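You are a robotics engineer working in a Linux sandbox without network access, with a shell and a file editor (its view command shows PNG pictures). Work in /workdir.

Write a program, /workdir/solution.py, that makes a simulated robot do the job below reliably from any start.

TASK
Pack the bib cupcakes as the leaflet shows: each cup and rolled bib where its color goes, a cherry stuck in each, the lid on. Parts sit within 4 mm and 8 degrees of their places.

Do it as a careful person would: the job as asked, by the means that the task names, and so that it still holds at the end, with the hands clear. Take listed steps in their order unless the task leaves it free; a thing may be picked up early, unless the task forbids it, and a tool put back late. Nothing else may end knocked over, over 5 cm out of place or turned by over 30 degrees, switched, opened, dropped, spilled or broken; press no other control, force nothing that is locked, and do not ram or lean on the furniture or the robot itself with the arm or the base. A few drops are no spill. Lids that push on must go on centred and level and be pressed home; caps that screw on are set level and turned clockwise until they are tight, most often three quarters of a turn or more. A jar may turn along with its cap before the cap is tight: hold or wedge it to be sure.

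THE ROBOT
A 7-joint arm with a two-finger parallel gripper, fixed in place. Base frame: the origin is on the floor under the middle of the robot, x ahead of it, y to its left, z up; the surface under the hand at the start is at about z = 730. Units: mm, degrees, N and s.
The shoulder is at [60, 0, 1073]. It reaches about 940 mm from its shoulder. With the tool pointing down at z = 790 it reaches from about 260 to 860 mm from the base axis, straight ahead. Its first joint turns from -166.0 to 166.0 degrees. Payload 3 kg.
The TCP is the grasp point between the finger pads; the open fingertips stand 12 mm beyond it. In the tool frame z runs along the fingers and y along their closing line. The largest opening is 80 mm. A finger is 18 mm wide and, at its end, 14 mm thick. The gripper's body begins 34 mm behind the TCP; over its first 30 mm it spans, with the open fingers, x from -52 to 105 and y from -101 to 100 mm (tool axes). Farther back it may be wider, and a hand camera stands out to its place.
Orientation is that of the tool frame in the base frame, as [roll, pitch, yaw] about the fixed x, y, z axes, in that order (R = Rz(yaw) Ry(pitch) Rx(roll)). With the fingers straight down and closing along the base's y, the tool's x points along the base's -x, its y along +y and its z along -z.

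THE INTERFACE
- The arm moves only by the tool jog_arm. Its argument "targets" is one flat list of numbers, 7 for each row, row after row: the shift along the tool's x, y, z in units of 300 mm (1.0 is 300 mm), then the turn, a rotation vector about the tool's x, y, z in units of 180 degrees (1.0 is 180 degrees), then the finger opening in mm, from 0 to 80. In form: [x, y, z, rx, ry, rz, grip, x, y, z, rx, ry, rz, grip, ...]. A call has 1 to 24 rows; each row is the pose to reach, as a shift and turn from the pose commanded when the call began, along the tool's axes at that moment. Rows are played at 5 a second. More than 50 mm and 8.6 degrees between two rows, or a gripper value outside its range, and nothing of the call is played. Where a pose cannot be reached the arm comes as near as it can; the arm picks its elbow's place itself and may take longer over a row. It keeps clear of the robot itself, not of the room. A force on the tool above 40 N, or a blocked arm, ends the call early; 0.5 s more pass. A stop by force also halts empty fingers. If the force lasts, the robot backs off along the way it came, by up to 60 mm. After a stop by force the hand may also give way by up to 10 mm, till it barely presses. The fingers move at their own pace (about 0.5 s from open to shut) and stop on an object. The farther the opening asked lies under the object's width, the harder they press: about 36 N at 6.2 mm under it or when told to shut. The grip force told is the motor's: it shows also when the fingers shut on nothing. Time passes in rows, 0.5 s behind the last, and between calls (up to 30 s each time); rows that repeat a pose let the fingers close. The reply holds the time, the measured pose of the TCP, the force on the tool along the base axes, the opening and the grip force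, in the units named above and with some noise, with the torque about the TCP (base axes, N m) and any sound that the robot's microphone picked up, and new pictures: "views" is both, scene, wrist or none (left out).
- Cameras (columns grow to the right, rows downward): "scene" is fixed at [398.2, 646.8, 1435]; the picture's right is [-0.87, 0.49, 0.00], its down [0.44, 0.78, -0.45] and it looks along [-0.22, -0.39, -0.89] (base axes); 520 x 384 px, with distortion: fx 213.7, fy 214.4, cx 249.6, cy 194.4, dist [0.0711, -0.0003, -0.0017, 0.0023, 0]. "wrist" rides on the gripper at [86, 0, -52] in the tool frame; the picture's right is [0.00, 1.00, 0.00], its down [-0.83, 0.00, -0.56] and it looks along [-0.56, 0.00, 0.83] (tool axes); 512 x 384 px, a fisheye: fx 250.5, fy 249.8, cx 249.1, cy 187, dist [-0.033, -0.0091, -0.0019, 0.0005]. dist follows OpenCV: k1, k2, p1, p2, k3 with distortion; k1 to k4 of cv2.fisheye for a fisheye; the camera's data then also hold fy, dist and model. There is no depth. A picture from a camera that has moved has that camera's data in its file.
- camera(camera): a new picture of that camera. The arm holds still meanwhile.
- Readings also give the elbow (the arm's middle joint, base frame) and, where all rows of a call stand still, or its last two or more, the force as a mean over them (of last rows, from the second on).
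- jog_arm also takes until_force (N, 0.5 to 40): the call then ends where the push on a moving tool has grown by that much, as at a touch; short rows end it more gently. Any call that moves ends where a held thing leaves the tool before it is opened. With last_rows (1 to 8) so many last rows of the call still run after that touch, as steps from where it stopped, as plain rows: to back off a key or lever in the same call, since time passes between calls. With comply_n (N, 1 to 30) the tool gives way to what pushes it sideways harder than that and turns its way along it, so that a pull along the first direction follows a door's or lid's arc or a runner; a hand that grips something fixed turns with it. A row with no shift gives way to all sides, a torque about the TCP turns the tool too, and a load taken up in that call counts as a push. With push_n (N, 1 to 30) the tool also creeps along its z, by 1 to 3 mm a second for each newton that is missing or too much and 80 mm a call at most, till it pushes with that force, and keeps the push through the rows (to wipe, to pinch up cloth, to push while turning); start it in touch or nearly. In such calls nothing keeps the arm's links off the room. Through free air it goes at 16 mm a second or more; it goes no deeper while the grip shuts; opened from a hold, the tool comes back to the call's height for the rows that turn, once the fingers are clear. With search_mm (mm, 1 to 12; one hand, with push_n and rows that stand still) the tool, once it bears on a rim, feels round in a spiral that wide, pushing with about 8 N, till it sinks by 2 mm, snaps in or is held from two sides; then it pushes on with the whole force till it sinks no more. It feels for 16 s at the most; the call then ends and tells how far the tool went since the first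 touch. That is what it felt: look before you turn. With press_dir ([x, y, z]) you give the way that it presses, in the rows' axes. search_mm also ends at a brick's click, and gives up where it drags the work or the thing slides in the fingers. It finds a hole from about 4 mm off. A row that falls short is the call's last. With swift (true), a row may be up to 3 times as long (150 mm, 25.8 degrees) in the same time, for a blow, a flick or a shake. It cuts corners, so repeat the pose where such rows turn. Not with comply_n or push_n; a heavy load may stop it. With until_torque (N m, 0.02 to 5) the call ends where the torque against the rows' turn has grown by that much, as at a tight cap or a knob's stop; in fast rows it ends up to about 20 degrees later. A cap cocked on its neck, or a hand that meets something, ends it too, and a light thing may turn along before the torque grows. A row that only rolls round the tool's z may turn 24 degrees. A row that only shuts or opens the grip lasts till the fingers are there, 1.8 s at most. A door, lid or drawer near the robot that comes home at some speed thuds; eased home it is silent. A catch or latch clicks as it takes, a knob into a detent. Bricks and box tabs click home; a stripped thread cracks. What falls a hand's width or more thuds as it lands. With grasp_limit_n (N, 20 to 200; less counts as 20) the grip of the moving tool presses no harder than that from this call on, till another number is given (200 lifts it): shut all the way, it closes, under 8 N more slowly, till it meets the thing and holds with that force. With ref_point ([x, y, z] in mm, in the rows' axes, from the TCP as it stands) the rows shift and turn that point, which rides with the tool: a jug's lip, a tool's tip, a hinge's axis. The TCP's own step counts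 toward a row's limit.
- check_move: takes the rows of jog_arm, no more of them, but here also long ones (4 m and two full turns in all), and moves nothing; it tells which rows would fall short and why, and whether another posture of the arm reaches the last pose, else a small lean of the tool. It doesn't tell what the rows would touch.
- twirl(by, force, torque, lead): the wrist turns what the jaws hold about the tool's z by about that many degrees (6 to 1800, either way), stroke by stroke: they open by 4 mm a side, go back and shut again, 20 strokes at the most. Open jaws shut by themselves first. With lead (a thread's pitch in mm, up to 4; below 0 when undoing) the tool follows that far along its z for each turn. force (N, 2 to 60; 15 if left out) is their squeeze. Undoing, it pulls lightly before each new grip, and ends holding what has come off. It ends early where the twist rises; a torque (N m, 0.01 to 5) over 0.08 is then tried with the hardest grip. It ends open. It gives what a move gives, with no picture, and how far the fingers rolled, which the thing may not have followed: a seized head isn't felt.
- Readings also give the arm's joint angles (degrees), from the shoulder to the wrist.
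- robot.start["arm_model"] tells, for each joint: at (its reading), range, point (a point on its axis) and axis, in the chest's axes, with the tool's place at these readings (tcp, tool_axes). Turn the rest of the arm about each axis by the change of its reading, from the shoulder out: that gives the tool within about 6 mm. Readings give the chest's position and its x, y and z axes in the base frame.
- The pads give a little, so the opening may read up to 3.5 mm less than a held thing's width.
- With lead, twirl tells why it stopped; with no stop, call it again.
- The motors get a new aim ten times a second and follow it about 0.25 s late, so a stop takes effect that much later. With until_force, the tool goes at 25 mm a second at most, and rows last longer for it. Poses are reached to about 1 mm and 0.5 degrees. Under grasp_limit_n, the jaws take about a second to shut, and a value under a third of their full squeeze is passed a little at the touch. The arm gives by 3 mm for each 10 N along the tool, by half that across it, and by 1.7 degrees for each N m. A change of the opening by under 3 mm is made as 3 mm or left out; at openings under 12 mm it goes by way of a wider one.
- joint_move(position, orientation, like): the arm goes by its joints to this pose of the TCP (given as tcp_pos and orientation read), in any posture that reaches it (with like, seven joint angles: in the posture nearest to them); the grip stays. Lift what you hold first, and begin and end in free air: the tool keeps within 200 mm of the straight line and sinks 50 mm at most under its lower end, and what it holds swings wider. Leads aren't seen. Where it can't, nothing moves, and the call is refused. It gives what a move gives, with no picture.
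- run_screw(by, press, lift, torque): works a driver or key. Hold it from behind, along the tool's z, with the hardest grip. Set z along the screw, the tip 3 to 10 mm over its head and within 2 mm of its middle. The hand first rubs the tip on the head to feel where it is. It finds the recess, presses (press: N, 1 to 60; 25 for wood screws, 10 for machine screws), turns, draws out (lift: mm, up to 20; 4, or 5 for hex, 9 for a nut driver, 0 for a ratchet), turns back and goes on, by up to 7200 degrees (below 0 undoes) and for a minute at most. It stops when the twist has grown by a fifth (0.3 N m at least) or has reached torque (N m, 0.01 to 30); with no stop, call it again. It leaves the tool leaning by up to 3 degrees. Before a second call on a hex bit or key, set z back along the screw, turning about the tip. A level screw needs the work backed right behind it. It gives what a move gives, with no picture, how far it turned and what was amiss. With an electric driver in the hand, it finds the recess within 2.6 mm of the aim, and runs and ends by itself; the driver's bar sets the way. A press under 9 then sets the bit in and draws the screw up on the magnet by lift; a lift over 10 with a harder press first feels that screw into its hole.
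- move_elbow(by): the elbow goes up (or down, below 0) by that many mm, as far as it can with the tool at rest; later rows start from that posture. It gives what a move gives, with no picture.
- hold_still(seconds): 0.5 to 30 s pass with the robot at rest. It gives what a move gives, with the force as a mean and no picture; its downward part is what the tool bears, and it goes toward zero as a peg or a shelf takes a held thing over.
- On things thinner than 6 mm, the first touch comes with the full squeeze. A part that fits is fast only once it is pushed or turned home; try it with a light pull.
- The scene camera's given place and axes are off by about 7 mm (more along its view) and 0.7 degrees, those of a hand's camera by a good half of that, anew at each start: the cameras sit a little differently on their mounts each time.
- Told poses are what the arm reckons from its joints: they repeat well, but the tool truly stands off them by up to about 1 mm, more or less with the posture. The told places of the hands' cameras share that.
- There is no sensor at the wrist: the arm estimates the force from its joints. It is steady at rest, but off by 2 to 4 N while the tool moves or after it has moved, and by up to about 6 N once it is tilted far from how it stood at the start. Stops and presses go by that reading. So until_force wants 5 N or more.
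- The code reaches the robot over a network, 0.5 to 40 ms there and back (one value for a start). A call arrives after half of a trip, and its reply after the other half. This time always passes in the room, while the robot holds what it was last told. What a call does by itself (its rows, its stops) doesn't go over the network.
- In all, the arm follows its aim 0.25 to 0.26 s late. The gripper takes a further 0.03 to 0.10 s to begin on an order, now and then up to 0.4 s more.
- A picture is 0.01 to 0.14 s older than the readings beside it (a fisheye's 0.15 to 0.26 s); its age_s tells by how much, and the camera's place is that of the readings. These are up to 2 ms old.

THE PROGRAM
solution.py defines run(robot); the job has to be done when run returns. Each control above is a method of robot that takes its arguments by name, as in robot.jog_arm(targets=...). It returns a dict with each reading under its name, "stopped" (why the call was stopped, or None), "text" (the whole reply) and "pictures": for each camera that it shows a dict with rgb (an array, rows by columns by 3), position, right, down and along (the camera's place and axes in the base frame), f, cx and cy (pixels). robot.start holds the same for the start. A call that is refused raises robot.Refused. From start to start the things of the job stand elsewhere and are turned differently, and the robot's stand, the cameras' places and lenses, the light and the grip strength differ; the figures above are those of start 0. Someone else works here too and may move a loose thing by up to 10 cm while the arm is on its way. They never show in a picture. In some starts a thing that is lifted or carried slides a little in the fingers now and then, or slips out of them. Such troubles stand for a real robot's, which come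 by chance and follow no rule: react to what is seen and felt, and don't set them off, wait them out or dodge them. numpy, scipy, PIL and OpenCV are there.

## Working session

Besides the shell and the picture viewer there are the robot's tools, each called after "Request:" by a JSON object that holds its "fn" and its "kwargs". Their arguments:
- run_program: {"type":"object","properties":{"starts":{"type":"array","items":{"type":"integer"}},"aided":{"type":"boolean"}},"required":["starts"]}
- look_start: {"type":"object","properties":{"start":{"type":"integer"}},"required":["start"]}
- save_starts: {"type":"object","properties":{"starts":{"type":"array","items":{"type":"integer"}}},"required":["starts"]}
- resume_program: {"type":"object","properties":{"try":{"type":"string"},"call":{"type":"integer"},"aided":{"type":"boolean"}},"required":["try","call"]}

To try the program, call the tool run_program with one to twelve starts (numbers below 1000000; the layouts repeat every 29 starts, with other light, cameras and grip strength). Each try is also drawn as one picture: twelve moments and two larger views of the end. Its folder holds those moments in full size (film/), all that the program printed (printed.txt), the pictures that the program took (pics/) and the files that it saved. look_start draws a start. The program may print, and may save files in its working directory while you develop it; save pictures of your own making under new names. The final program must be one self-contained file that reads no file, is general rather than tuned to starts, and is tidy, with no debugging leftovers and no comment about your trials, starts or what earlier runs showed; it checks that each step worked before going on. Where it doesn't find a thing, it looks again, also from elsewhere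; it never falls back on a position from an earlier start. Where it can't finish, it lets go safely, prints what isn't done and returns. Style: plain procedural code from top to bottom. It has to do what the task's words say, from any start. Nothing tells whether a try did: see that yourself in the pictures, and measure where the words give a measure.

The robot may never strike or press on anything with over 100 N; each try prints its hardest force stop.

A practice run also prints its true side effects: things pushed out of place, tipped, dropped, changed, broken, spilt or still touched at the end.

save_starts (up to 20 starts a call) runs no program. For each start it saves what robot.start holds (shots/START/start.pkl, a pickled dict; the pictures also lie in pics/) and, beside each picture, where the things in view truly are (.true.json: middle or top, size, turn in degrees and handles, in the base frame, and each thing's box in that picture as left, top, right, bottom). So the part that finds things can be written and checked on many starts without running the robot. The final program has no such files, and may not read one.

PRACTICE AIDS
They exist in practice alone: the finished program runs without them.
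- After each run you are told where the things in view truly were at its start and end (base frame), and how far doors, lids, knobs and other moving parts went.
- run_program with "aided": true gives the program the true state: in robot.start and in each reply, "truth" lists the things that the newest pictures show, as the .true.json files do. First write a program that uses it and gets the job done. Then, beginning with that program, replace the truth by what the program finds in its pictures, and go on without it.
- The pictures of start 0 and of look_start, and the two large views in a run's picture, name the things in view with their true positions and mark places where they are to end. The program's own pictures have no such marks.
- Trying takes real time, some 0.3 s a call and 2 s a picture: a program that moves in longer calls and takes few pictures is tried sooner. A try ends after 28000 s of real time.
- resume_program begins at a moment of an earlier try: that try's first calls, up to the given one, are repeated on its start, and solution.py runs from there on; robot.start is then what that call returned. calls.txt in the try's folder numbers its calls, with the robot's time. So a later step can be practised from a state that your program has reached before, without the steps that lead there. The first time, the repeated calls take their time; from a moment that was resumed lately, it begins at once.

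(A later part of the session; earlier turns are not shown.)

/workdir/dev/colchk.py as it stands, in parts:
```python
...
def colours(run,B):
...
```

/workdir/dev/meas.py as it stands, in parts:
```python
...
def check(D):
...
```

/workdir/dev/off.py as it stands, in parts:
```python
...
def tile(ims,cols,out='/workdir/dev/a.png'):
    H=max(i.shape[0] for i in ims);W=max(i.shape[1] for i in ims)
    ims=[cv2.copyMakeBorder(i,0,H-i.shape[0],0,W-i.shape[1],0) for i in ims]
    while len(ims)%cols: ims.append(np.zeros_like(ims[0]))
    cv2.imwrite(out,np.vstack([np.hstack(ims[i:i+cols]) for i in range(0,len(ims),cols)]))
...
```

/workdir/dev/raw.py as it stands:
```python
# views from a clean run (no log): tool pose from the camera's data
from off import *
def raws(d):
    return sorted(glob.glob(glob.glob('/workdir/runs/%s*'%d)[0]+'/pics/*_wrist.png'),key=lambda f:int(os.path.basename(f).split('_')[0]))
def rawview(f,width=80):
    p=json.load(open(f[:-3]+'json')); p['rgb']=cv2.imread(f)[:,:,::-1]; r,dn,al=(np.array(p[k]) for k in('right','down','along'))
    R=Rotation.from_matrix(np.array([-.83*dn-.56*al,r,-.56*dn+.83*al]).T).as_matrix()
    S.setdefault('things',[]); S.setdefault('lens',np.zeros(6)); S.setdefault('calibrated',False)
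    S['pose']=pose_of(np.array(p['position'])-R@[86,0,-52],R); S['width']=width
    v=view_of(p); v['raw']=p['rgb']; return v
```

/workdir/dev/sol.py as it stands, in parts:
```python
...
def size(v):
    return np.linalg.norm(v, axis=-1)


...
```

Request:
{"fn": "run_program", "kwargs": {"starts": [268,269,270,271,272,273,274,275,276,277,278,279], "aided": false}}

```text
start 268: the program ran to its end; ended at 822 s after 395 calls; force stops 0; side effects: none; picture: runs/043_start268/film.png
truly, at the start (base frame, mm): cupcake box middle [596.0, 178.0, 748.0], turned -99.0 degrees; card insert middle [509.0, 467.0, 759.0], turned -90.0 degrees; clear lid middle [702.0, 467.0, 783.0], turned -90.0 degrees; baking cup middle [500.0, -17.0, 754.0], turned -90.0 degrees; rolled bib middle [670.0, -206.0, 763.0], turned -94.0 degrees; felt cherry pick middle [669.0, -84.0, 741.0], turned 122.0 degrees; baking cup middle [500.0, -183.0, 754.0], turned -90.0 degrees; rolled bib middle [577.0, -3.0, 763.0], turned -82.0 degrees; felt cherry pick middle [712.0, -85.0, 741.0], turned 133.0 degrees; baking cup middle [594.0, -100.0, 754.0], turned -90.0 degrees; rolled bib middle [490.0, -92.0, 763.0], turned -166.0 degrees; felt cherry pick middle [671.0, -10.0, 741.0], turned -75.0 degrees; baking cup middle [726.0, 2.0, 754.0], turned 87.0 degrees; rolled bib middle [704.0, -137.0, 763.0], turned 81.0 degrees; bib tray middle [635.0, -100.0, 739.0], turned -90.0 degrees
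truly, at the end (base frame, mm): cupcake box middle [596.0, 178.0, 748.0], turned -99.0 degrees; card insert middle [596.0, 178.0, 758.0], turned -99.0 degrees; clear lid middle [595.0, 178.0, 800.0], turned -98.0 degrees; baking cup middle [641.0, 213.0, 753.0], turned -25.0 degrees; rolled bib middle [640.0, 213.0, 765.0], turned -89.0 degrees; felt cherry pick middle [550.0, 145.0, 791.0], turned 142.0 degrees; baking cup middle [629.0, 133.0, 753.0], turned 67.0 degrees; rolled bib middle [629.0, 132.0, 765.0], turned -74.0 degrees; felt cherry pick middle [640.0, 214.0, 791.0], turned -142.0 degrees; baking cup middle [562.0, 225.0, 753.0], turned -84.0 degrees; rolled bib middle [561.0, 224.0, 765.0], turned -159.0 degrees; felt cherry pick middle [561.0, 225.0, 791.0], turned -174.0 degrees; baking cup middle [550.0, 144.0, 753.0], turned 76.0 degrees; rolled bib middle [549.0, 144.0, 765.0], turned 85.0 degrees; felt cherry pick middle [628.0, 132.0, 791.0], turned -24.0 degrees; bib tray middle [635.0, -100.0, 739.0], turned -90.0 degrees
Trouble: the box was not found.
The box is packed.

start 269: the program ran to its end; ended at 702 s after 346 calls; force stops 0; side effects: none; picture: runs/043_start269/film.png
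truly, at the start (base frame, mm): cupcake box middle [408.0, 425.0, 748.0], turned -146.0 degrees; card insert middle [136.0, 614.0, 759.0], turned -45.0 degrees; clear lid middle [274.0, 749.0, 783.0], turned -45.0 degrees; baking cup middle [472.0, 235.0, 754.0], turned -45.0 degrees; rolled bib middle [663.0, 310.0, 763.0], turned -45.0 degrees; felt cherry pick middle [661.0, 429.0, 757.0], turned -45.0 degrees; baking cup middle [589.0, 118.0, 754.0], turned -45.0 degrees; rolled bib middle [538.0, 302.0, 763.0], turned 25.0 degrees; felt cherry pick middle [702.0, 388.0, 757.0], turned -45.0 degrees; baking cup middle [597.0, 243.0, 754.0], turned -45.0 degrees; rolled bib middle [530.0, 177.0, 763.0], turned 95.0 degrees; felt cherry pick middle [743.0, 347.0, 757.0], turned -45.0 degrees; baking cup middle [605.0, 368.0, 754.0], turned -45.0 degrees; rolled bib middle [715.0, 231.0, 763.0], turned 0.0 degrees; felt cherry pick middle [671.0, 180.0, 741.0], turned -79.0 degrees; bib tray middle [626.0, 272.0, 739.0], turned -45.0 degrees
truly, at the end (base frame, mm): cupcake box middle [409.0, 425.0, 748.0], turned -146.0 degrees; card insert middle [409.0, 425.0, 758.0], turned 33.0 degrees; clear lid middle [409.0, 425.0, 800.0], turned -56.0 degrees; baking cup middle [466.0, 414.0, 753.0], turned -42.0 degrees; rolled bib middle [466.0, 413.0, 765.0], turned -41.0 degrees; felt cherry pick middle [420.0, 481.0, 791.0], turned -41.0 degrees; baking cup middle [421.0, 482.0, 753.0], turned -54.0 degrees; rolled bib middle [398.0, 369.0, 765.0], turned 27.0 degrees; felt cherry pick middle [353.0, 435.0, 791.0], turned -41.0 degrees; baking cup middle [398.0, 369.0, 753.0], turned 24.0 degrees; rolled bib middle [420.0, 482.0, 765.0], turned 101.0 degrees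; felt cherry pick middle [465.0, 413.0, 791.0], turned -42.0 degrees; baking cup middle [353.0, 436.0, 753.0], turned -100.0 degrees; rolled bib middle [353.0, 436.0, 765.0], turned 3.0 degrees; felt cherry pick middle [399.0, 369.0, 791.0], turned -176.0 degrees; bib tray middle [626.0, 272.0, 739.0], turned -45.0 degrees
Trouble: the brown cup is not where it was.
The box is packed.

start 270: the program ran to its end; ended at 699 s after 338 calls; force stops 0; side effects: none; picture: runs/043_start270/film.png
truly, at the start (base frame, mm): cupcake box middle [402.0, 569.0, 748.0], turned 67.0 degrees; card insert middle [130.0, 644.0, 757.0], turned 128.0 degrees; clear lid middle [286.0, 803.0, 783.0], turned -44.0 degrees; baking cup middle [675.0, 271.0, 754.0], turned -4.0 degrees; rolled bib middle [663.0, 380.0, 763.0], turned -45.0 degrees; felt cherry pick middle [661.0, 500.0, 757.0], turned -45.0 degrees; baking cup middle [589.0, 189.0, 754.0], turned -45.0 degrees; rolled bib middle [538.0, 373.0, 763.0], turned 25.0 degrees; felt cherry pick middle [457.0, 331.0, 741.0], turned 133.0 degrees; baking cup middle [597.0, 314.0, 754.0], turned -45.0 degrees; rolled bib middle [530.0, 247.0, 763.0], turned 95.0 degrees; felt cherry pick middle [743.0, 418.0, 757.0], turned -45.0 degrees; baking cup middle [605.0, 439.0, 754.0], turned -45.0 degrees; rolled bib middle [745.0, 320.0, 763.0], turned 118.0 degrees; felt cherry pick middle [784.0, 376.0, 757.0], turned -45.0 degrees; bib tray middle [626.0, 343.0, 739.0], turned -45.0 degrees
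truly, at the end (base frame, mm): cupcake box middle [403.0, 569.0, 748.0], turned 67.0 degrees; card insert middle [402.0, 569.0, 758.0], turned 66.0 degrees; clear lid middle [402.0, 570.0, 800.0], turned -24.0 degrees; baking cup middle [456.0, 590.0, 753.0], turned -88.0 degrees; rolled bib middle [348.0, 547.0, 765.0], turned -38.0 degrees; felt cherry pick middle [423.0, 515.0, 791.0], turned -38.0 degrees; baking cup middle [423.0, 516.0, 753.0], turned -23.0 degrees; rolled bib middle [381.0, 623.0, 765.0], turned 32.0 degrees; felt cherry pick middle [381.0, 622.0, 791.0], turned -121.0 degrees; baking cup middle [382.0, 623.0, 753.0], turned -23.0 degrees; rolled bib middle [423.0, 516.0, 765.0], turned 99.0 degrees; felt cherry pick middle [455.0, 589.0, 791.0], turned -38.0 degrees; baking cup middle [349.0, 548.0, 753.0], turned -24.0 degrees; rolled bib middle [455.0, 590.0, 765.0], turned 111.0 degrees; felt cherry pick middle [349.0, 548.0, 791.0], turned -40.0 degrees; lid tray middle [222.0, 735.0, 736.0], turned -44.0 degrees
The box is packed.

start 271: the program ran to its end; ended at 831 s after 383 calls; force stops 0; side effects: none; picture: runs/043_start271/film.png
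truly, at the start (base frame, mm): cupcake box middle [307.0, 570.0, 748.0], turned 149.0 degrees; card insert middle [66.0, 679.0, 759.0], turned -41.0 degrees; clear lid middle [193.0, 824.0, 783.0], turned -41.0 degrees; baking cup middle [401.0, 306.0, 754.0], turned -45.0 degrees; rolled bib middle [593.0, 380.0, 763.0], turned -45.0 degrees; felt cherry pick middle [647.0, 399.0, 741.0], turned 70.0 degrees; baking cup middle [518.0, 189.0, 754.0], turned -45.0 degrees; rolled bib middle [467.0, 373.0, 763.0], turned 25.0 degrees; felt cherry pick middle [612.0, 316.0, 741.0], turned 117.0 degrees; baking cup middle [526.0, 314.0, 754.0], turned -45.0 degrees; rolled bib middle [460.0, 247.0, 763.0], turned 95.0 degrees; felt cherry pick middle [652.0, 333.0, 741.0], turned -130.0 degrees; baking cup middle [534.0, 439.0, 754.0], turned -45.0 degrees; rolled bib middle [585.0, 255.0, 763.0], turned 165.0 degrees; felt cherry pick middle [674.0, 306.0, 741.0], turned 108.0 degrees; bib tray middle [555.0, 343.0, 739.0], turned -45.0 degrees
truly, at the end (base frame, mm): cupcake box middle [307.0, 570.0, 748.0], turned 149.0 degrees; card insert middle [307.0, 571.0, 758.0], turned -31.0 degrees; clear lid middle [307.0, 570.0, 800.0], turned -31.0 degrees; baking cup middle [321.0, 516.0, 753.0], turned -47.0 degrees; rolled bib middle [320.0, 515.0, 765.0], turned -43.0 degrees; felt cherry pick middle [321.0, 515.0, 791.0], turned -161.0 degrees; baking cup middle [251.0, 557.0, 753.0], turned -48.0 degrees; rolled bib middle [250.0, 557.0, 765.0], turned 25.0 degrees; felt cherry pick middle [361.0, 584.0, 791.0], turned -149.0 degrees; baking cup middle [362.0, 584.0, 753.0], turned 60.0 degrees; rolled bib middle [362.0, 584.0, 765.0], turned 96.0 degrees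; felt cherry pick middle [292.0, 626.0, 791.0], turned -137.0 degrees; baking cup middle [293.0, 626.0, 753.0], turned -31.0 degrees; rolled bib middle [293.0, 626.0, 765.0], turned 164.0 degrees; felt cherry pick middle [251.0, 557.0, 791.0], turned 104.0 degrees; lid tray middle [131.0, 754.0, 736.0], turned -41.0 degrees
The box is packed.

start 272: the program ran to its end; ended at 643 s after 318 calls; force stops 0; side effects: none; picture: runs/043_start272/film.png
truly, at the start (base frame, mm): cupcake box middle [625.0, 107.0, 748.0], turned -71.0 degrees; card insert middle [518.0, 360.0, 759.0], turned -94.0 degrees; clear lid middle [711.0, 348.0, 783.0], turned -94.0 degrees; baking cup middle [500.0, -117.0, 754.0], turned -90.0 degrees; rolled bib middle [669.0, -185.0, 763.0], turned -83.0 degrees; felt cherry pick middle [770.0, -114.0, 757.0], turned -90.0 degrees; baking cup middle [500.0, -283.0, 754.0], turned -90.0 degrees; rolled bib middle [594.0, -117.0, 763.0], turned -20.0 degrees; felt cherry pick middle [770.0, -172.0, 757.0], turned -90.0 degrees; baking cup middle [594.0, -200.0, 754.0], turned -90.0 degrees; rolled bib middle [500.0, -200.0, 763.0], turned 50.0 degrees; baking cup middle [688.0, -117.0, 754.0], turned -90.0 degrees; rolled bib middle [690.0, -289.0, 763.0], turned 23.0 degrees; felt cherry pick middle [580.0, -293.0, 741.0], turned -60.0 degrees; lid tray middle [617.0, 354.0, 736.0], turned -94.0 degrees
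truly, at the end (base frame, mm): cupcake box middle [625.0, 107.0, 748.0], turned -71.0 degrees; card insert middle [625.0, 107.0, 758.0], turned -71.0 degrees; clear lid middle [625.0, 107.0, 800.0], turned -71.0 degrees; baking cup middle [650.0, 158.0, 753.0], turned 3.0 degrees; rolled bib middle [650.0, 159.0, 765.0], turned -91.0 degrees; felt cherry pick middle [574.0, 134.0, 791.0], turned -87.0 degrees; baking cup middle [678.0, 82.0, 753.0], turned -132.0 degrees; rolled bib middle [676.0, 82.0, 765.0], turned -16.0 degrees; felt cherry pick middle [602.0, 55.0, 791.0], turned -85.0 degrees; baking cup middle [574.0, 133.0, 753.0], turned -87.0 degrees; rolled bib middle [574.0, 133.0, 765.0], turned 53.0 degrees; felt cherry pick middle [650.0, 160.0, 791.0], turned 178.0 degrees; baking cup middle [601.0, 55.0, 753.0], turned -88.0 degrees; rolled bib middle [602.0, 56.0, 765.0], turned 31.0 degrees; felt cherry pick middle [677.0, 83.0, 791.0], turned 177.0 degrees; lid tray middle [617.0, 354.0, 736.0], turned -94.0 degrees
The box is packed.

start 273: the program ran to its end; ended at 684 s after 337 calls; force stops 0; side effects: none; picture: runs/043_start273/film.png
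truly, at the start (base frame, mm): cupcake box middle [378.0, 548.0, 748.0], turned -46.0 degrees; card insert middle [128.0, 693.0, 759.0], turned -47.0 degrees; clear lid middle [269.0, 826.0, 783.0], turned -47.0 degrees; baking cup middle [445.0, 301.0, 754.0], turned -25.0 degrees; rolled bib middle [663.0, 380.0, 763.0], turned -45.0 degrees; felt cherry pick middle [661.0, 499.0, 757.0], turned -45.0 degrees; baking cup middle [589.0, 189.0, 754.0], turned -45.0 degrees; rolled bib middle [538.0, 373.0, 763.0], turned 25.0 degrees; felt cherry pick middle [702.0, 458.0, 757.0], turned -45.0 degrees; baking cup middle [610.0, 327.0, 754.0], turned -156.0 degrees; rolled bib middle [530.0, 247.0, 763.0], turned 95.0 degrees; felt cherry pick middle [718.0, 338.0, 741.0], turned -79.0 degrees; baking cup middle [591.0, 448.0, 754.0], turned -104.0 degrees; rolled bib middle [680.0, 271.0, 763.0], turned -20.0 degrees; felt cherry pick middle [748.0, 373.0, 741.0], turned 173.0 degrees
truly, at the end (base frame, mm): cupcake box middle [379.0, 548.0, 748.0], turned -45.0 degrees; card insert middle [379.0, 549.0, 758.0], turned -45.0 degrees; clear lid middle [379.0, 548.0, 800.0], turned 45.0 degrees; baking cup middle [378.0, 492.0, 753.0], turned -25.0 degrees; rolled bib middle [379.0, 608.0, 765.0], turned -46.0 degrees; felt cherry pick middle [320.0, 548.0, 791.0], turned -43.0 degrees; baking cup middle [321.0, 549.0, 753.0], turned -44.0 degrees; rolled bib middle [435.0, 548.0, 765.0], turned 25.0 degrees; felt cherry pick middle [377.0, 491.0, 791.0], turned -45.0 degrees; baking cup middle [435.0, 549.0, 753.0], turned -156.0 degrees; rolled bib middle [320.0, 549.0, 765.0], turned 94.0 degrees; felt cherry pick middle [378.0, 609.0, 791.0], turned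 -106.0 degrees; baking cup middle [378.0, 607.0, 753.0], turned -29.0 degrees; rolled bib middle [377.0, 492.0, 765.0], turned -21.0 degrees; felt cherry pick middle [434.0, 548.0, 791.0], turned -166.0 degrees; lid tray middle [200.0, 761.0, 736.0], turned -47.0 degrees
The box is packed.

start 274: the program ran to its end; ended at 737 s after 344 calls; force stops 0; side effects: none; picture: runs/043_start274/film.png
truly, at the start (base frame, mm): cupcake box middle [484.0, 450.0, 748.0], turned -95.0 degrees; card insert middle [181.0, 518.0, 757.0], turned 142.0 degrees; clear lid middle [332.0, 699.0, 783.0], turned -45.0 degrees; baking cup middle [790.0, 210.0, 754.0], turned -49.0 degrees; rolled bib middle [512.0, 203.0, 763.0], turned -137.0 degrees; felt cherry pick middle [712.0, 371.0, 757.0], turned -46.0 degrees; baking cup middle [636.0, 35.0, 754.0], turned 156.0 degrees; rolled bib middle [597.0, 269.0, 763.0], turned -93.0 degrees; felt cherry pick middle [746.0, 275.0, 741.0], turned -67.0 degrees; baking cup middle [645.0, 187.0, 754.0], turned -46.0 degrees; rolled bib middle [557.0, 109.0, 763.0], turned 25.0 degrees; felt cherry pick middle [793.0, 288.0, 757.0], turned -46.0 degrees; baking cup middle [686.0, 318.0, 754.0], turned 46.0 degrees; rolled bib middle [730.0, 153.0, 763.0], turned 155.0 degrees; felt cherry pick middle [669.0, 253.0, 741.0], turned -13.0 degrees; lid tray middle [265.0, 633.0, 736.0], turned -45.0 degrees
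truly, at the end (base frame, mm): cupcake box middle [485.0, 449.0, 748.0], turned -94.0 degrees; card insert middle [485.0, 449.0, 758.0], turned 86.0 degrees; clear lid middle [484.0, 448.0, 800.0], turned -4.0 degrees; baking cup middle [528.0, 488.0, 753.0], turned -39.0 degrees; rolled bib middle [527.0, 487.0, 765.0], turned -141.0 degrees; felt cherry pick middle [447.0, 492.0, 791.0], turned -51.0 degrees; baking cup middle [446.0, 493.0, 753.0], turned -70.0 degrees; rolled bib middle [521.0, 406.0, 765.0], turned -98.0 degrees; felt cherry pick middle [521.0, 407.0, 791.0], turned -169.0 degrees; baking cup middle [521.0, 406.0, 753.0], turned 79.0 degrees; rolled bib middle [447.0, 493.0, 765.0], turned 21.0 degrees; felt cherry pick middle [441.0, 411.0, 791.0], turned -50.0 degrees; baking cup middle [441.0, 411.0, 753.0], turned -5.0 degrees; rolled bib middle [441.0, 412.0, 765.0], turned 154.0 degrees; felt cherry pick middle [526.0, 487.0, 791.0], turned -170.0 degrees; lid tray middle [265.0, 633.0, 736.0], turned -45.0 degrees
The box is packed.

start 275: the program ran to its end; ended at 822 s after 388 calls; force stops 0; side effects: none; picture: runs/043_start275/film.png
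truly, at the start (base frame, mm): cupcake box middle [364.0, 362.0, 748.0], turned -19.0 degrees; card insert middle [121.0, 555.0, 759.0], turned -50.0 degrees; clear lid middle [268.0, 679.0, 783.0], turned -50.0 degrees; baking cup middle [465.0, 165.0, 754.0], turned -44.0 degrees; rolled bib middle [628.0, 231.0, 763.0], turned -137.0 degrees; felt cherry pick middle [653.0, 360.0, 757.0], turned -45.0 degrees; baking cup middle [584.0, 49.0, 754.0], turned -44.0 degrees; rolled bib middle [531.0, 232.0, 763.0], turned 26.0 degrees; felt cherry pick middle [725.0, 247.0, 741.0], turned -77.0 degrees; baking cup middle [590.0, 174.0, 754.0], turned -44.0 degrees; rolled bib middle [525.0, 107.0, 763.0], turned 96.0 degrees; felt cherry pick middle [721.0, 164.0, 741.0], turned 101.0 degrees; baking cup middle [579.0, 300.0, 754.0], turned -58.0 degrees; rolled bib middle [645.0, 102.0, 763.0], turned 175.0 degrees; felt cherry pick middle [667.0, 295.0, 741.0], turned -171.0 degrees; lid tray middle [196.0, 619.0, 736.0], turned -50.0 degrees
truly, at the end (base frame, mm): cupcake box middle [364.0, 362.0, 748.0], turned -18.0 degrees; card insert middle [364.0, 362.0, 758.0], turned -18.0 degrees; clear lid middle [364.0, 362.0, 800.0], turned -19.0 degrees; baking cup middle [337.0, 413.0, 753.0], turned 159.0 degrees; rolled bib middle [338.0, 413.0, 765.0], turned -141.0 degrees; felt cherry pick middle [312.0, 333.0, 791.0], turned -49.0 degrees; baking cup middle [415.0, 387.0, 753.0], turned 167.0 degrees; rolled bib middle [414.0, 387.0, 765.0], turned 20.0 degrees; felt cherry pick middle [389.0, 310.0, 791.0], turned 177.0 degrees; baking cup middle [312.0, 335.0, 753.0], turned 12.0 degrees; rolled bib middle [312.0, 334.0, 765.0], turned 91.0 degrees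; felt cherry pick middle [414.0, 388.0, 791.0], turned -169.0 degrees; baking cup middle [390.0, 311.0, 753.0], turned -34.0 degrees; rolled bib middle [390.0, 310.0, 765.0], turned 168.0 degrees; felt cherry pick middle [337.0, 414.0, 791.0], turned -122.0 degrees; bib cupcake leaflet middle [603.0, 646.0, 863.0], turned -46.0 degrees
The box is packed.

start 276: the program ran to its end; ended at 710 s after 336 calls; force stops 0; side effects: none; picture: runs/043_start276/film.png
truly, at the start (base frame, mm): cupcake box middle [403.0, 481.0, 748.0], turned 102.0 degrees; card insert middle [132.0, 603.0, 759.0], turned -39.0 degrees; clear lid middle [254.0, 752.0, 783.0], turned -39.0 degrees; baking cup middle [469.0, 157.0, 754.0], turned -45.0 degrees; rolled bib middle [643.0, 224.0, 763.0], turned -146.0 degrees; baking cup middle [586.0, 39.0, 754.0], turned -45.0 degrees; rolled bib middle [513.0, 209.0, 763.0], turned 130.0 degrees; felt cherry pick middle [700.0, 308.0, 757.0], turned -45.0 degrees; baking cup middle [594.0, 164.0, 754.0], turned -45.0 degrees; rolled bib middle [543.0, 103.0, 763.0], turned 163.0 degrees; felt cherry pick middle [697.0, 159.0, 741.0], turned 23.0 degrees; baking cup middle [613.0, 311.0, 754.0], turned -62.0 degrees; rolled bib middle [653.0, 105.0, 763.0], turned 165.0 degrees; felt cherry pick middle [782.0, 226.0, 757.0], turned -45.0 degrees; bib tray middle [623.0, 193.0, 739.0], turned -45.0 degrees
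truly, at the end (base frame, mm): cupcake box middle [403.0, 481.0, 748.0], turned 102.0 degrees; card insert middle [403.0, 481.0, 758.0], turned -78.0 degrees; clear lid middle [403.0, 481.0, 800.0], turned -78.0 degrees; baking cup middle [372.0, 432.0, 753.0], turned -51.0 degrees; rolled bib middle [373.0, 433.0, 765.0], turned -147.0 degrees; felt cherry pick middle [372.0, 433.0, 791.0], turned -153.0 degrees; baking cup middle [354.0, 512.0, 753.0], turned -47.0 degrees; rolled bib middle [355.0, 513.0, 765.0], turned 121.0 degrees; felt cherry pick middle [451.0, 448.0, 791.0], turned -50.0 degrees; baking cup middle [451.0, 450.0, 753.0], turned -47.0 degrees; rolled bib middle [451.0, 449.0, 765.0], turned 160.0 degrees; felt cherry pick middle [355.0, 512.0, 791.0], turned -2.0 degrees; baking cup middle [434.0, 529.0, 753.0], turned 71.0 degrees; rolled bib middle [433.0, 529.0, 765.0], turned 162.0 degrees; felt cherry pick middle [433.0, 528.0, 791.0], turned -50.0 degrees; bib cupcake leaflet middle [649.0, 620.0, 863.0], turned -44.0 degrees
Trouble: the white cup is not where it was.
The box is packed.

start 277: the program ran to its end; ended at 750 s after 365 calls; force stops 0; side effects: none; picture: runs/043_start277/film.png
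truly, at the start (base frame, mm): cupcake box middle [374.0, 527.0, 748.0], turned 163.0 degrees; card insert middle [107.0, 708.0, 759.0], turned -52.0 degrees; clear lid middle [259.0, 828.0, 783.0], turned -52.0 degrees; baking cup middle [503.0, 262.0, 754.0], turned -44.0 degrees; rolled bib middle [693.0, 326.0, 763.0], turned 129.0 degrees; felt cherry pick middle [687.0, 460.0, 757.0], turned -44.0 degrees; baking cup middle [623.0, 148.0, 754.0], turned -44.0 degrees; rolled bib middle [568.0, 330.0, 763.0], turned 26.0 degrees; felt cherry pick middle [755.0, 297.0, 741.0], turned 76.0 degrees; baking cup middle [628.0, 273.0, 754.0], turned -44.0 degrees; rolled bib middle [563.0, 205.0, 763.0], turned 96.0 degrees; felt cherry pick middle [780.0, 331.0, 741.0], turned -88.0 degrees; baking cup middle [663.0, 404.0, 754.0], turned 125.0 degrees; rolled bib middle [688.0, 216.0, 763.0], turned 166.0 degrees; felt cherry pick middle [740.0, 243.0, 741.0], turned -153.0 degrees; lid tray middle [185.0, 769.0, 736.0], turned -52.0 degrees
truly, at the end (base frame, mm): cupcake box middle [375.0, 528.0, 748.0], turned 164.0 degrees; card insert middle [375.0, 528.0, 758.0], turned -16.0 degrees; clear lid middle [374.0, 528.0, 800.0], turned -106.0 degrees; baking cup middle [346.0, 579.0, 753.0], turned 61.0 degrees; rolled bib middle [402.0, 478.0, 765.0], turned 127.0 degrees; felt cherry pick middle [426.0, 555.0, 791.0], turned -52.0 degrees; baking cup middle [426.0, 557.0, 753.0], turned -67.0 degrees; rolled bib middle [323.0, 500.0, 765.0], turned 27.0 degrees; felt cherry pick middle [401.0, 477.0, 791.0], turned -164.0 degrees; baking cup middle [324.0, 501.0, 753.0], turned -17.0 degrees; rolled bib middle [426.0, 556.0, 765.0], turned 94.0 degrees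; felt cherry pick middle [322.0, 501.0, 791.0], turned -83.0 degrees; baking cup middle [402.0, 478.0, 753.0], turned 140.0 degrees; rolled bib middle [346.0, 579.0, 765.0], turned 162.0 degrees; felt cherry pick middle [345.0, 579.0, 791.0], turned -74.0 degrees; lid tray middle [185.0, 769.0, 736.0], turned -52.0 degrees
Trouble: the arm stopped: stopped in row 4: the held thing left the tool; the commanded pose is now the measured one.
Trouble: the white cup is not where it was.
The box is packed.

start 278: the program ran to its end; ended at 725 s after 350 calls; force stops 0; side effects: none; picture: runs/043_start278/film.png
truly, at the start (base frame, mm): cupcake box middle [417.0, 574.0, 748.0], turned 99.0 degrees; card insert middle [135.0, 633.0, 757.0], turned 145.0 degrees; clear lid middle [286.0, 805.0, 783.0], turned -45.0 degrees; baking cup middle [461.0, 309.0, 754.0], turned -45.0 degrees; rolled bib middle [653.0, 383.0, 763.0], turned -45.0 degrees; felt cherry pick middle [650.0, 502.0, 757.0], turned -45.0 degrees; baking cup middle [579.0, 192.0, 754.0], turned -45.0 degrees; rolled bib middle [528.0, 376.0, 763.0], turned 25.0 degrees; felt cherry pick middle [703.0, 429.0, 741.0], turned -61.0 degrees; baking cup middle [586.0, 317.0, 754.0], turned -45.0 degrees; rolled bib middle [517.0, 239.0, 763.0], turned 12.0 degrees; felt cherry pick middle [716.0, 310.0, 741.0], turned -95.0 degrees; baking cup middle [606.0, 461.0, 754.0], turned -132.0 degrees; rolled bib middle [645.0, 258.0, 763.0], turned 165.0 degrees; felt cherry pick middle [744.0, 350.0, 741.0], turned -99.0 degrees; bib tray middle [615.0, 346.0, 739.0], turned -45.0 degrees
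truly, at the end (base frame, mm): cupcake box middle [416.0, 573.0, 748.0], turned 99.0 degrees; card insert middle [417.0, 573.0, 758.0], turned 99.0 degrees; clear lid middle [415.0, 573.0, 800.0], turned -81.0 degrees; baking cup middle [448.0, 621.0, 753.0], turned -6.0 degrees; rolled bib middle [383.0, 527.0, 765.0], turned -52.0 degrees; felt cherry pick middle [463.0, 538.0, 791.0], turned -51.0 degrees; baking cup middle [462.0, 540.0, 753.0], turned 84.0 degrees; rolled bib middle [369.0, 607.0, 765.0], turned 19.0 degrees; felt cherry pick middle [370.0, 607.0, 791.0], turned 98.0 degrees; baking cup middle [370.0, 607.0, 753.0], turned -51.0 degrees; rolled bib middle [463.0, 539.0, 765.0], turned 10.0 degrees; felt cherry pick middle [449.0, 619.0, 791.0], turned -107.0 degrees; baking cup middle [383.0, 527.0, 753.0], turned -139.0 degrees; rolled bib middle [448.0, 619.0, 765.0], turned 158.0 degrees; felt cherry pick middle [383.0, 526.0, 791.0], turned -119.0 degrees; bib tray middle [615.0, 346.0, 739.0], turned -45.0 degrees
The box is packed.

start 279: the program ran to its end; ended at 672 s after 339 calls; force stops 0; side effects: none; picture: runs/043_start279/film.png
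truly, at the start (base frame, mm): cupcake box middle [404.0, 549.0, 748.0], turned 71.0 degrees; card insert middle [78.0, 724.0, 757.0], turned -126.0 degrees; clear lid middle [292.0, 793.0, 783.0], turned -46.0 degrees; baking cup middle [472.0, 306.0, 754.0], turned -45.0 degrees; rolled bib middle [698.0, 384.0, 763.0], turned 3.0 degrees; felt cherry pick middle [661.0, 499.0, 757.0], turned -45.0 degrees; baking cup middle [589.0, 189.0, 754.0], turned -45.0 degrees; rolled bib middle [538.0, 373.0, 763.0], turned 25.0 degrees; felt cherry pick middle [702.0, 458.0, 757.0], turned -45.0 degrees; baking cup middle [597.0, 314.0, 754.0], turned -45.0 degrees; rolled bib middle [530.0, 247.0, 763.0], turned 95.0 degrees; felt cherry pick middle [743.0, 418.0, 757.0], turned -45.0 degrees; baking cup middle [605.0, 439.0, 754.0], turned -45.0 degrees; rolled bib middle [687.0, 255.0, 763.0], turned 47.0 degrees; felt cherry pick middle [731.0, 296.0, 741.0], turned 159.0 degrees; bib tray middle [626.0, 343.0, 739.0], turned -45.0 degrees
truly, at the end (base frame, mm): cupcake box middle [405.0, 550.0, 748.0], turned 71.0 degrees; card insert middle [405.0, 550.0, 758.0], turned -109.0 degrees; clear lid middle [404.0, 550.0, 800.0], turned -18.0 degrees; baking cup middle [456.0, 575.0, 753.0], turned -35.0 degrees; rolled bib middle [353.0, 524.0, 765.0], turned 0.0 degrees; felt cherry pick middle [429.0, 497.0, 791.0], turned -47.0 degrees; baking cup middle [429.0, 499.0, 753.0], turned 57.0 degrees; rolled bib middle [379.0, 602.0, 765.0], turned 22.0 degrees; felt cherry pick middle [455.0, 574.0, 791.0], turned -48.0 degrees; baking cup middle [380.0, 602.0, 753.0], turned -64.0 degrees; rolled bib middle [430.0, 498.0, 765.0], turned 92.0 degrees; felt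 cherry pick middle [353.0, 523.0, 791.0], turned -47.0 degrees; baking cup middle [354.0, 525.0, 753.0], turned -37.0 degrees; rolled bib middle [455.0, 575.0, 765.0], turned 37.0 degrees; felt cherry pick middle [380.0, 602.0, 791.0], turned 102.0 degrees; lid tray middle [224.0, 727.0, 736.0], turned -46.0 degrees
Trouble: the blue bib is not where it was.
The box is packed.
```

```bash
cd /workdir/dev; cp ../solution.py clean_v2.py; rm -rf src_v2; cp -r ../src src_v2; cat > m43.py <<'E'
from meas import check
D={
268:((596,178,-99),(596,178,-99),(595,178,-98),(641,213,629,133,562,225,550,144),(640,213,629,132,561,224,549,144),(550,145,640,214,561,225,628,132)),
269:((409,425,-146),(409,425,33),(409,425,-56),(466,414,421,482,398,369,353,436),(466,413,398,369,420,482,353,436),(420,481,353,435,465,413,399,369)),
270:((403,569,67),(402,569,66),(402,570,-24),(456,590,423,516,382,623,349,548),(348,547,381,623,423,516,455,590),(423,515,381,622,455,589,349,548)),
271:((307,570,149),(307,571,-31),(307,570,-31),(321,516,251,557,362,584,293,626),(320,515,250,557,362,584,293,626),(321,515,361,584,292,626,251,557)),
272:((625,107,-71),(625,107,-71),(625,107,-71),(650,158,678,82,574,133,601,55),(650,159,676,82,574,133,602,56),(574,134,602,55,650,160,677,83)),
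273:((379,548,-45),(379,549,-45),(379,548,45),(378,492,321,549,435,549,378,607),(379,608,435,548,320,549,377,492),(320,548,377,491,378,609,434,548)),
274:((485,449,-94),(485,449,86),(484,448,-4),(528,488,446,493,521,406,441,411),(527,487,521,406,447,493,441,412),(447,492,521,407,441,411,526,487)),
275:((364,362,-18),(364,362,-18),(364,362,-19),(337,413,415,387,312,335,390,311),(338,413,414,387,312,334,390,310),(312,333,389,310,414,388,337,414)),
276:((403,481,102),(403,481,-78),(403,481,-78),(372,432,354,512,451,450,434,529),(373,433,355,513,451,449,433,529),(372,433,451,448,355,512,433,528)),
277:((375,528,164),(375,528,-16),(374,528,-106),(346,579,426,557,324,501,402,478),(402,478,323,500,426,556,346,579),(426,555,401,477,322,501,345,579)),
278:((416,573,99),(417,573,99),(415,573,-81),(448,621,462,540,370,607,383,527),(383,527,369,607,463,539,448,619),(463,538,370,607,449,619,383,526)),
279:((405,550,71),(405,550,-109),(404,550,-18),(456,575,429,499,380,602,354,525),(353,524,379,602,430,498,455,575),(429,497,455,574,353,523,380,602)),
}
check(D)
from colchk import colours
colours('043',{k:v[0] for k,v in D.items()})
E
python m43.py
```

```text
268 insert 0.0/0 deg lid 1.0/1 deg cups 1.9(4) bibs 2.7(4) cherries 3.3(4)
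269 insert 0.0/1 deg lid 0.0/0 deg cups 1.3(4) bibs 1.3(4) cherries 1.1(4)
270 insert 1.0/1 deg lid 1.4/1 deg cups 1.5(4) bibs 2.0(4) cherries 1.8(4)
271 insert 1.0/0 deg lid 0.0/0 deg cups 1.6(4) bibs 1.7(4) cherries 1.6(4)
272 insert 0.0/0 deg lid 0.0/0 deg cups 1.5(4) bibs 2.2(4) cherries 2.2(4)
273 insert 1.0/0 deg lid 0.0/0 deg cups 2.0(4) bibs 2.7(4) cherries 3.9(4)
274 insert 0.0/0 deg lid 1.4/0 deg cups 1.6(4) bibs 1.6(4) cherries 2.3(4)
275 insert 0.0/0 deg lid 0.0/1 deg cups 1.4(4) bibs 2.2(4) cherries 3.1(4)
276 insert 0.0/0 deg lid 0.0/0 deg cups 1.0(4) bibs 1.2(4) cherries 1.8(4)
277 insert 0.0/0 deg lid 1.0/0 deg cups 1.5(4) bibs 1.9(4) cherries 3.0(4)
278 insert 1.0/0 deg lid 1.0/0 deg cups 2.4(4) bibs 1.7(4) cherries 1.5(4)
279 insert 0.0/0 deg lid 1.0/1 deg cups 1.2(4) bibs 1.5(4) cherries 2.0(4)
268 {'bibs': ['green', 'blue', 'pink', 'yellow'], 'cups': ['brown', 'white', 'white', 'brown']} OK
269 {'bibs': ['green', 'blue', 'pink', 'yellow'], 'cups': ['brown', 'white', 'white', 'brown']} OK
270 {'bibs': ['green', 'blue', 'pink', 'yellow'], 'cups': ['brown', 'white', 'white', 'brown']} OK
271 {'bibs': ['green', 'blue', 'pink', 'yellow'], 'cups': ['brown', 'white', 'white', 'brown']} OK
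272 {'bibs': ['green', 'blue', 'pink', 'yellow'], 'cups': ['brown', 'white', 'white', 'brown']} OK
273 {'bibs': ['green', 'blue', 'pink', 'yellow'], 'cups': ['brown', 'white', 'white', 'white']} CHECK
274 {'bibs': ['green', 'blue', 'pink', 'yellow'], 'cups': ['brown', 'white', 'white', 'brown']} OK
275 {'bibs': ['green', 'blue', 'pink', 'yellow'], 'cups': ['brown', 'white', 'white', 'brown']} OK
276 {'bibs': ['green', 'blue', 'pink', 'yellow'], 'cups': ['brown', 'white', 'white', 'brown']} OK
277 {'bibs': ['green', 'blue', 'pink', 'yellow'], 'cups': ['brown', 'white', 'white', 'brown']} OK
278 {'bibs': ['green', 'blue', 'pink', 'yellow'], 'cups': ['brown', 'white', 'white', 'brown']} OK
279 {'bibs': ['green', 'blue', 'pink', 'yellow'], 'cups': ['brown', 'white', 'white', 'brown']} OK
```

```bash
cd /workdir/dev; cat > s6.py <<'E'
import re,numpy as np
np.set_printoptions(precision=2,suppress=True,linewidth=150)
def load(f):
    s=open(f).read(); i=s.index('{\n'); j=s.index('}',i); return eval(s[i:j+1])
import sys
D={}
for f in sys.argv[1:]: D.update(load(f))
rows=[]
for k,(box,ins,lid,cups,bibs,cher) in D.items():
    a=np.radians(box[2]); R=np.array([[np.cos(a),-np.sin(a)],[np.sin(a),np.cos(a)]]); c=np.array(box[:2])
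    Q=[{tuple(np.sign(q)):q for q in (np.array(P,float).reshape(-1,2)-c)@R} for P in (cups,bibs,cher)]
    b=np.arctan2(c[1],c[0]); B=np.array([[np.cos(b),-np.sin(b)],[np.sin(b),np.cos(b)]])
    for s in Q[0]:
        n=40.5*np.array(s); out=np.array(s)/2**.5; O=np.array([out,[-out[1],out[0]]]).T
        d=[Q[0][s]-n,Q[1][s]-Q[0][s],Q[2][s]-Q[1][s],Q[1][s]-n,Q[2][s]-n,(np.array(ins[:2])-c)@R]
        rows.append([np.r_[x@O,x@R.T@B] for x in d])
A=np.array(rows); print(len(A),'   outward, tangential | from robot, leftward')
for i,n in enumerate(['cup','bib-cup','cherry-bib','bib','cherry','insert']): print('%-11s'%n,'mean',A[:,i].mean(0),'sd',A[:,i].std(0),'r max %.1f'%np.linalg.norm(A[:,i,:2],axis=1).max())
cc=lambda i,j:np.corrcoef(A[:,i,:2].ravel(),A[:,j,:2].ravel())[0,1]
print('corr cup/bib-cup %.2f cup/cherry-bib %.2f bib-cup/cherry-bib %.2f cup/insert %.2f'%(cc(0,1),cc(0,2),cc(1,2),cc(0,5)))
print(np.sort(np.linalg.norm(A[:,4,:2],axis=1))[-12:])
E
python s6.py meas.py m43.py
cat > s7.py <<'E'
from raw import *
F=raws('043_start273'); b=np.array([379,548]); ims=[]
for f in F:
    v=rawview(f)
    if size(v['p'][:2]-b)<150 and v['p'][2]<1000:
        im=cv2.imread(f); cv2.putText(im,os.path.basename(f)[:3],(5,25),0,.8,(0,255,0),2); ims.append(im)
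print(len(ims)); tile(ims[3:19],4)
E
python s7.py
```

```text
95    outward, tangential | from robot, leftward
cup         mean [0.05 0.04 0.1  0.11] sd [0.81 0.89 0.81 0.89] r max 2.4
bib-cup     mean [ 0.06 -0.08 -0.39  0.02] sd [0.86 0.77 0.78 0.76] r max 2.0
cherry-bib  mean [ 0.   -0.01 -0.11  0.03] sd [0.71 0.78 0.77 0.72] r max 1.4
bib         mean [ 0.11 -0.04 -0.29  0.12] sd [1.01 0.96 0.99 0.95] r max 3.2
cherry      mean [ 0.11 -0.05 -0.4   0.16] sd [1.12 1.19 1.11 1.13] r max 3.9
insert      mean [ 0.01  0.    0.11 -0.09] sd [0.53 0.54 0.63 0.41] r max 1.4
corr cup/bib-cup -0.30 cup/cherry-bib 0.04 bib-cup/cherry-bib -0.21 cup/insert 0.41
[2.26 2.27 2.28 2.29 2.4  2.41 2.79 3.01 3.15 3.3  3.46 3.86]
36
```

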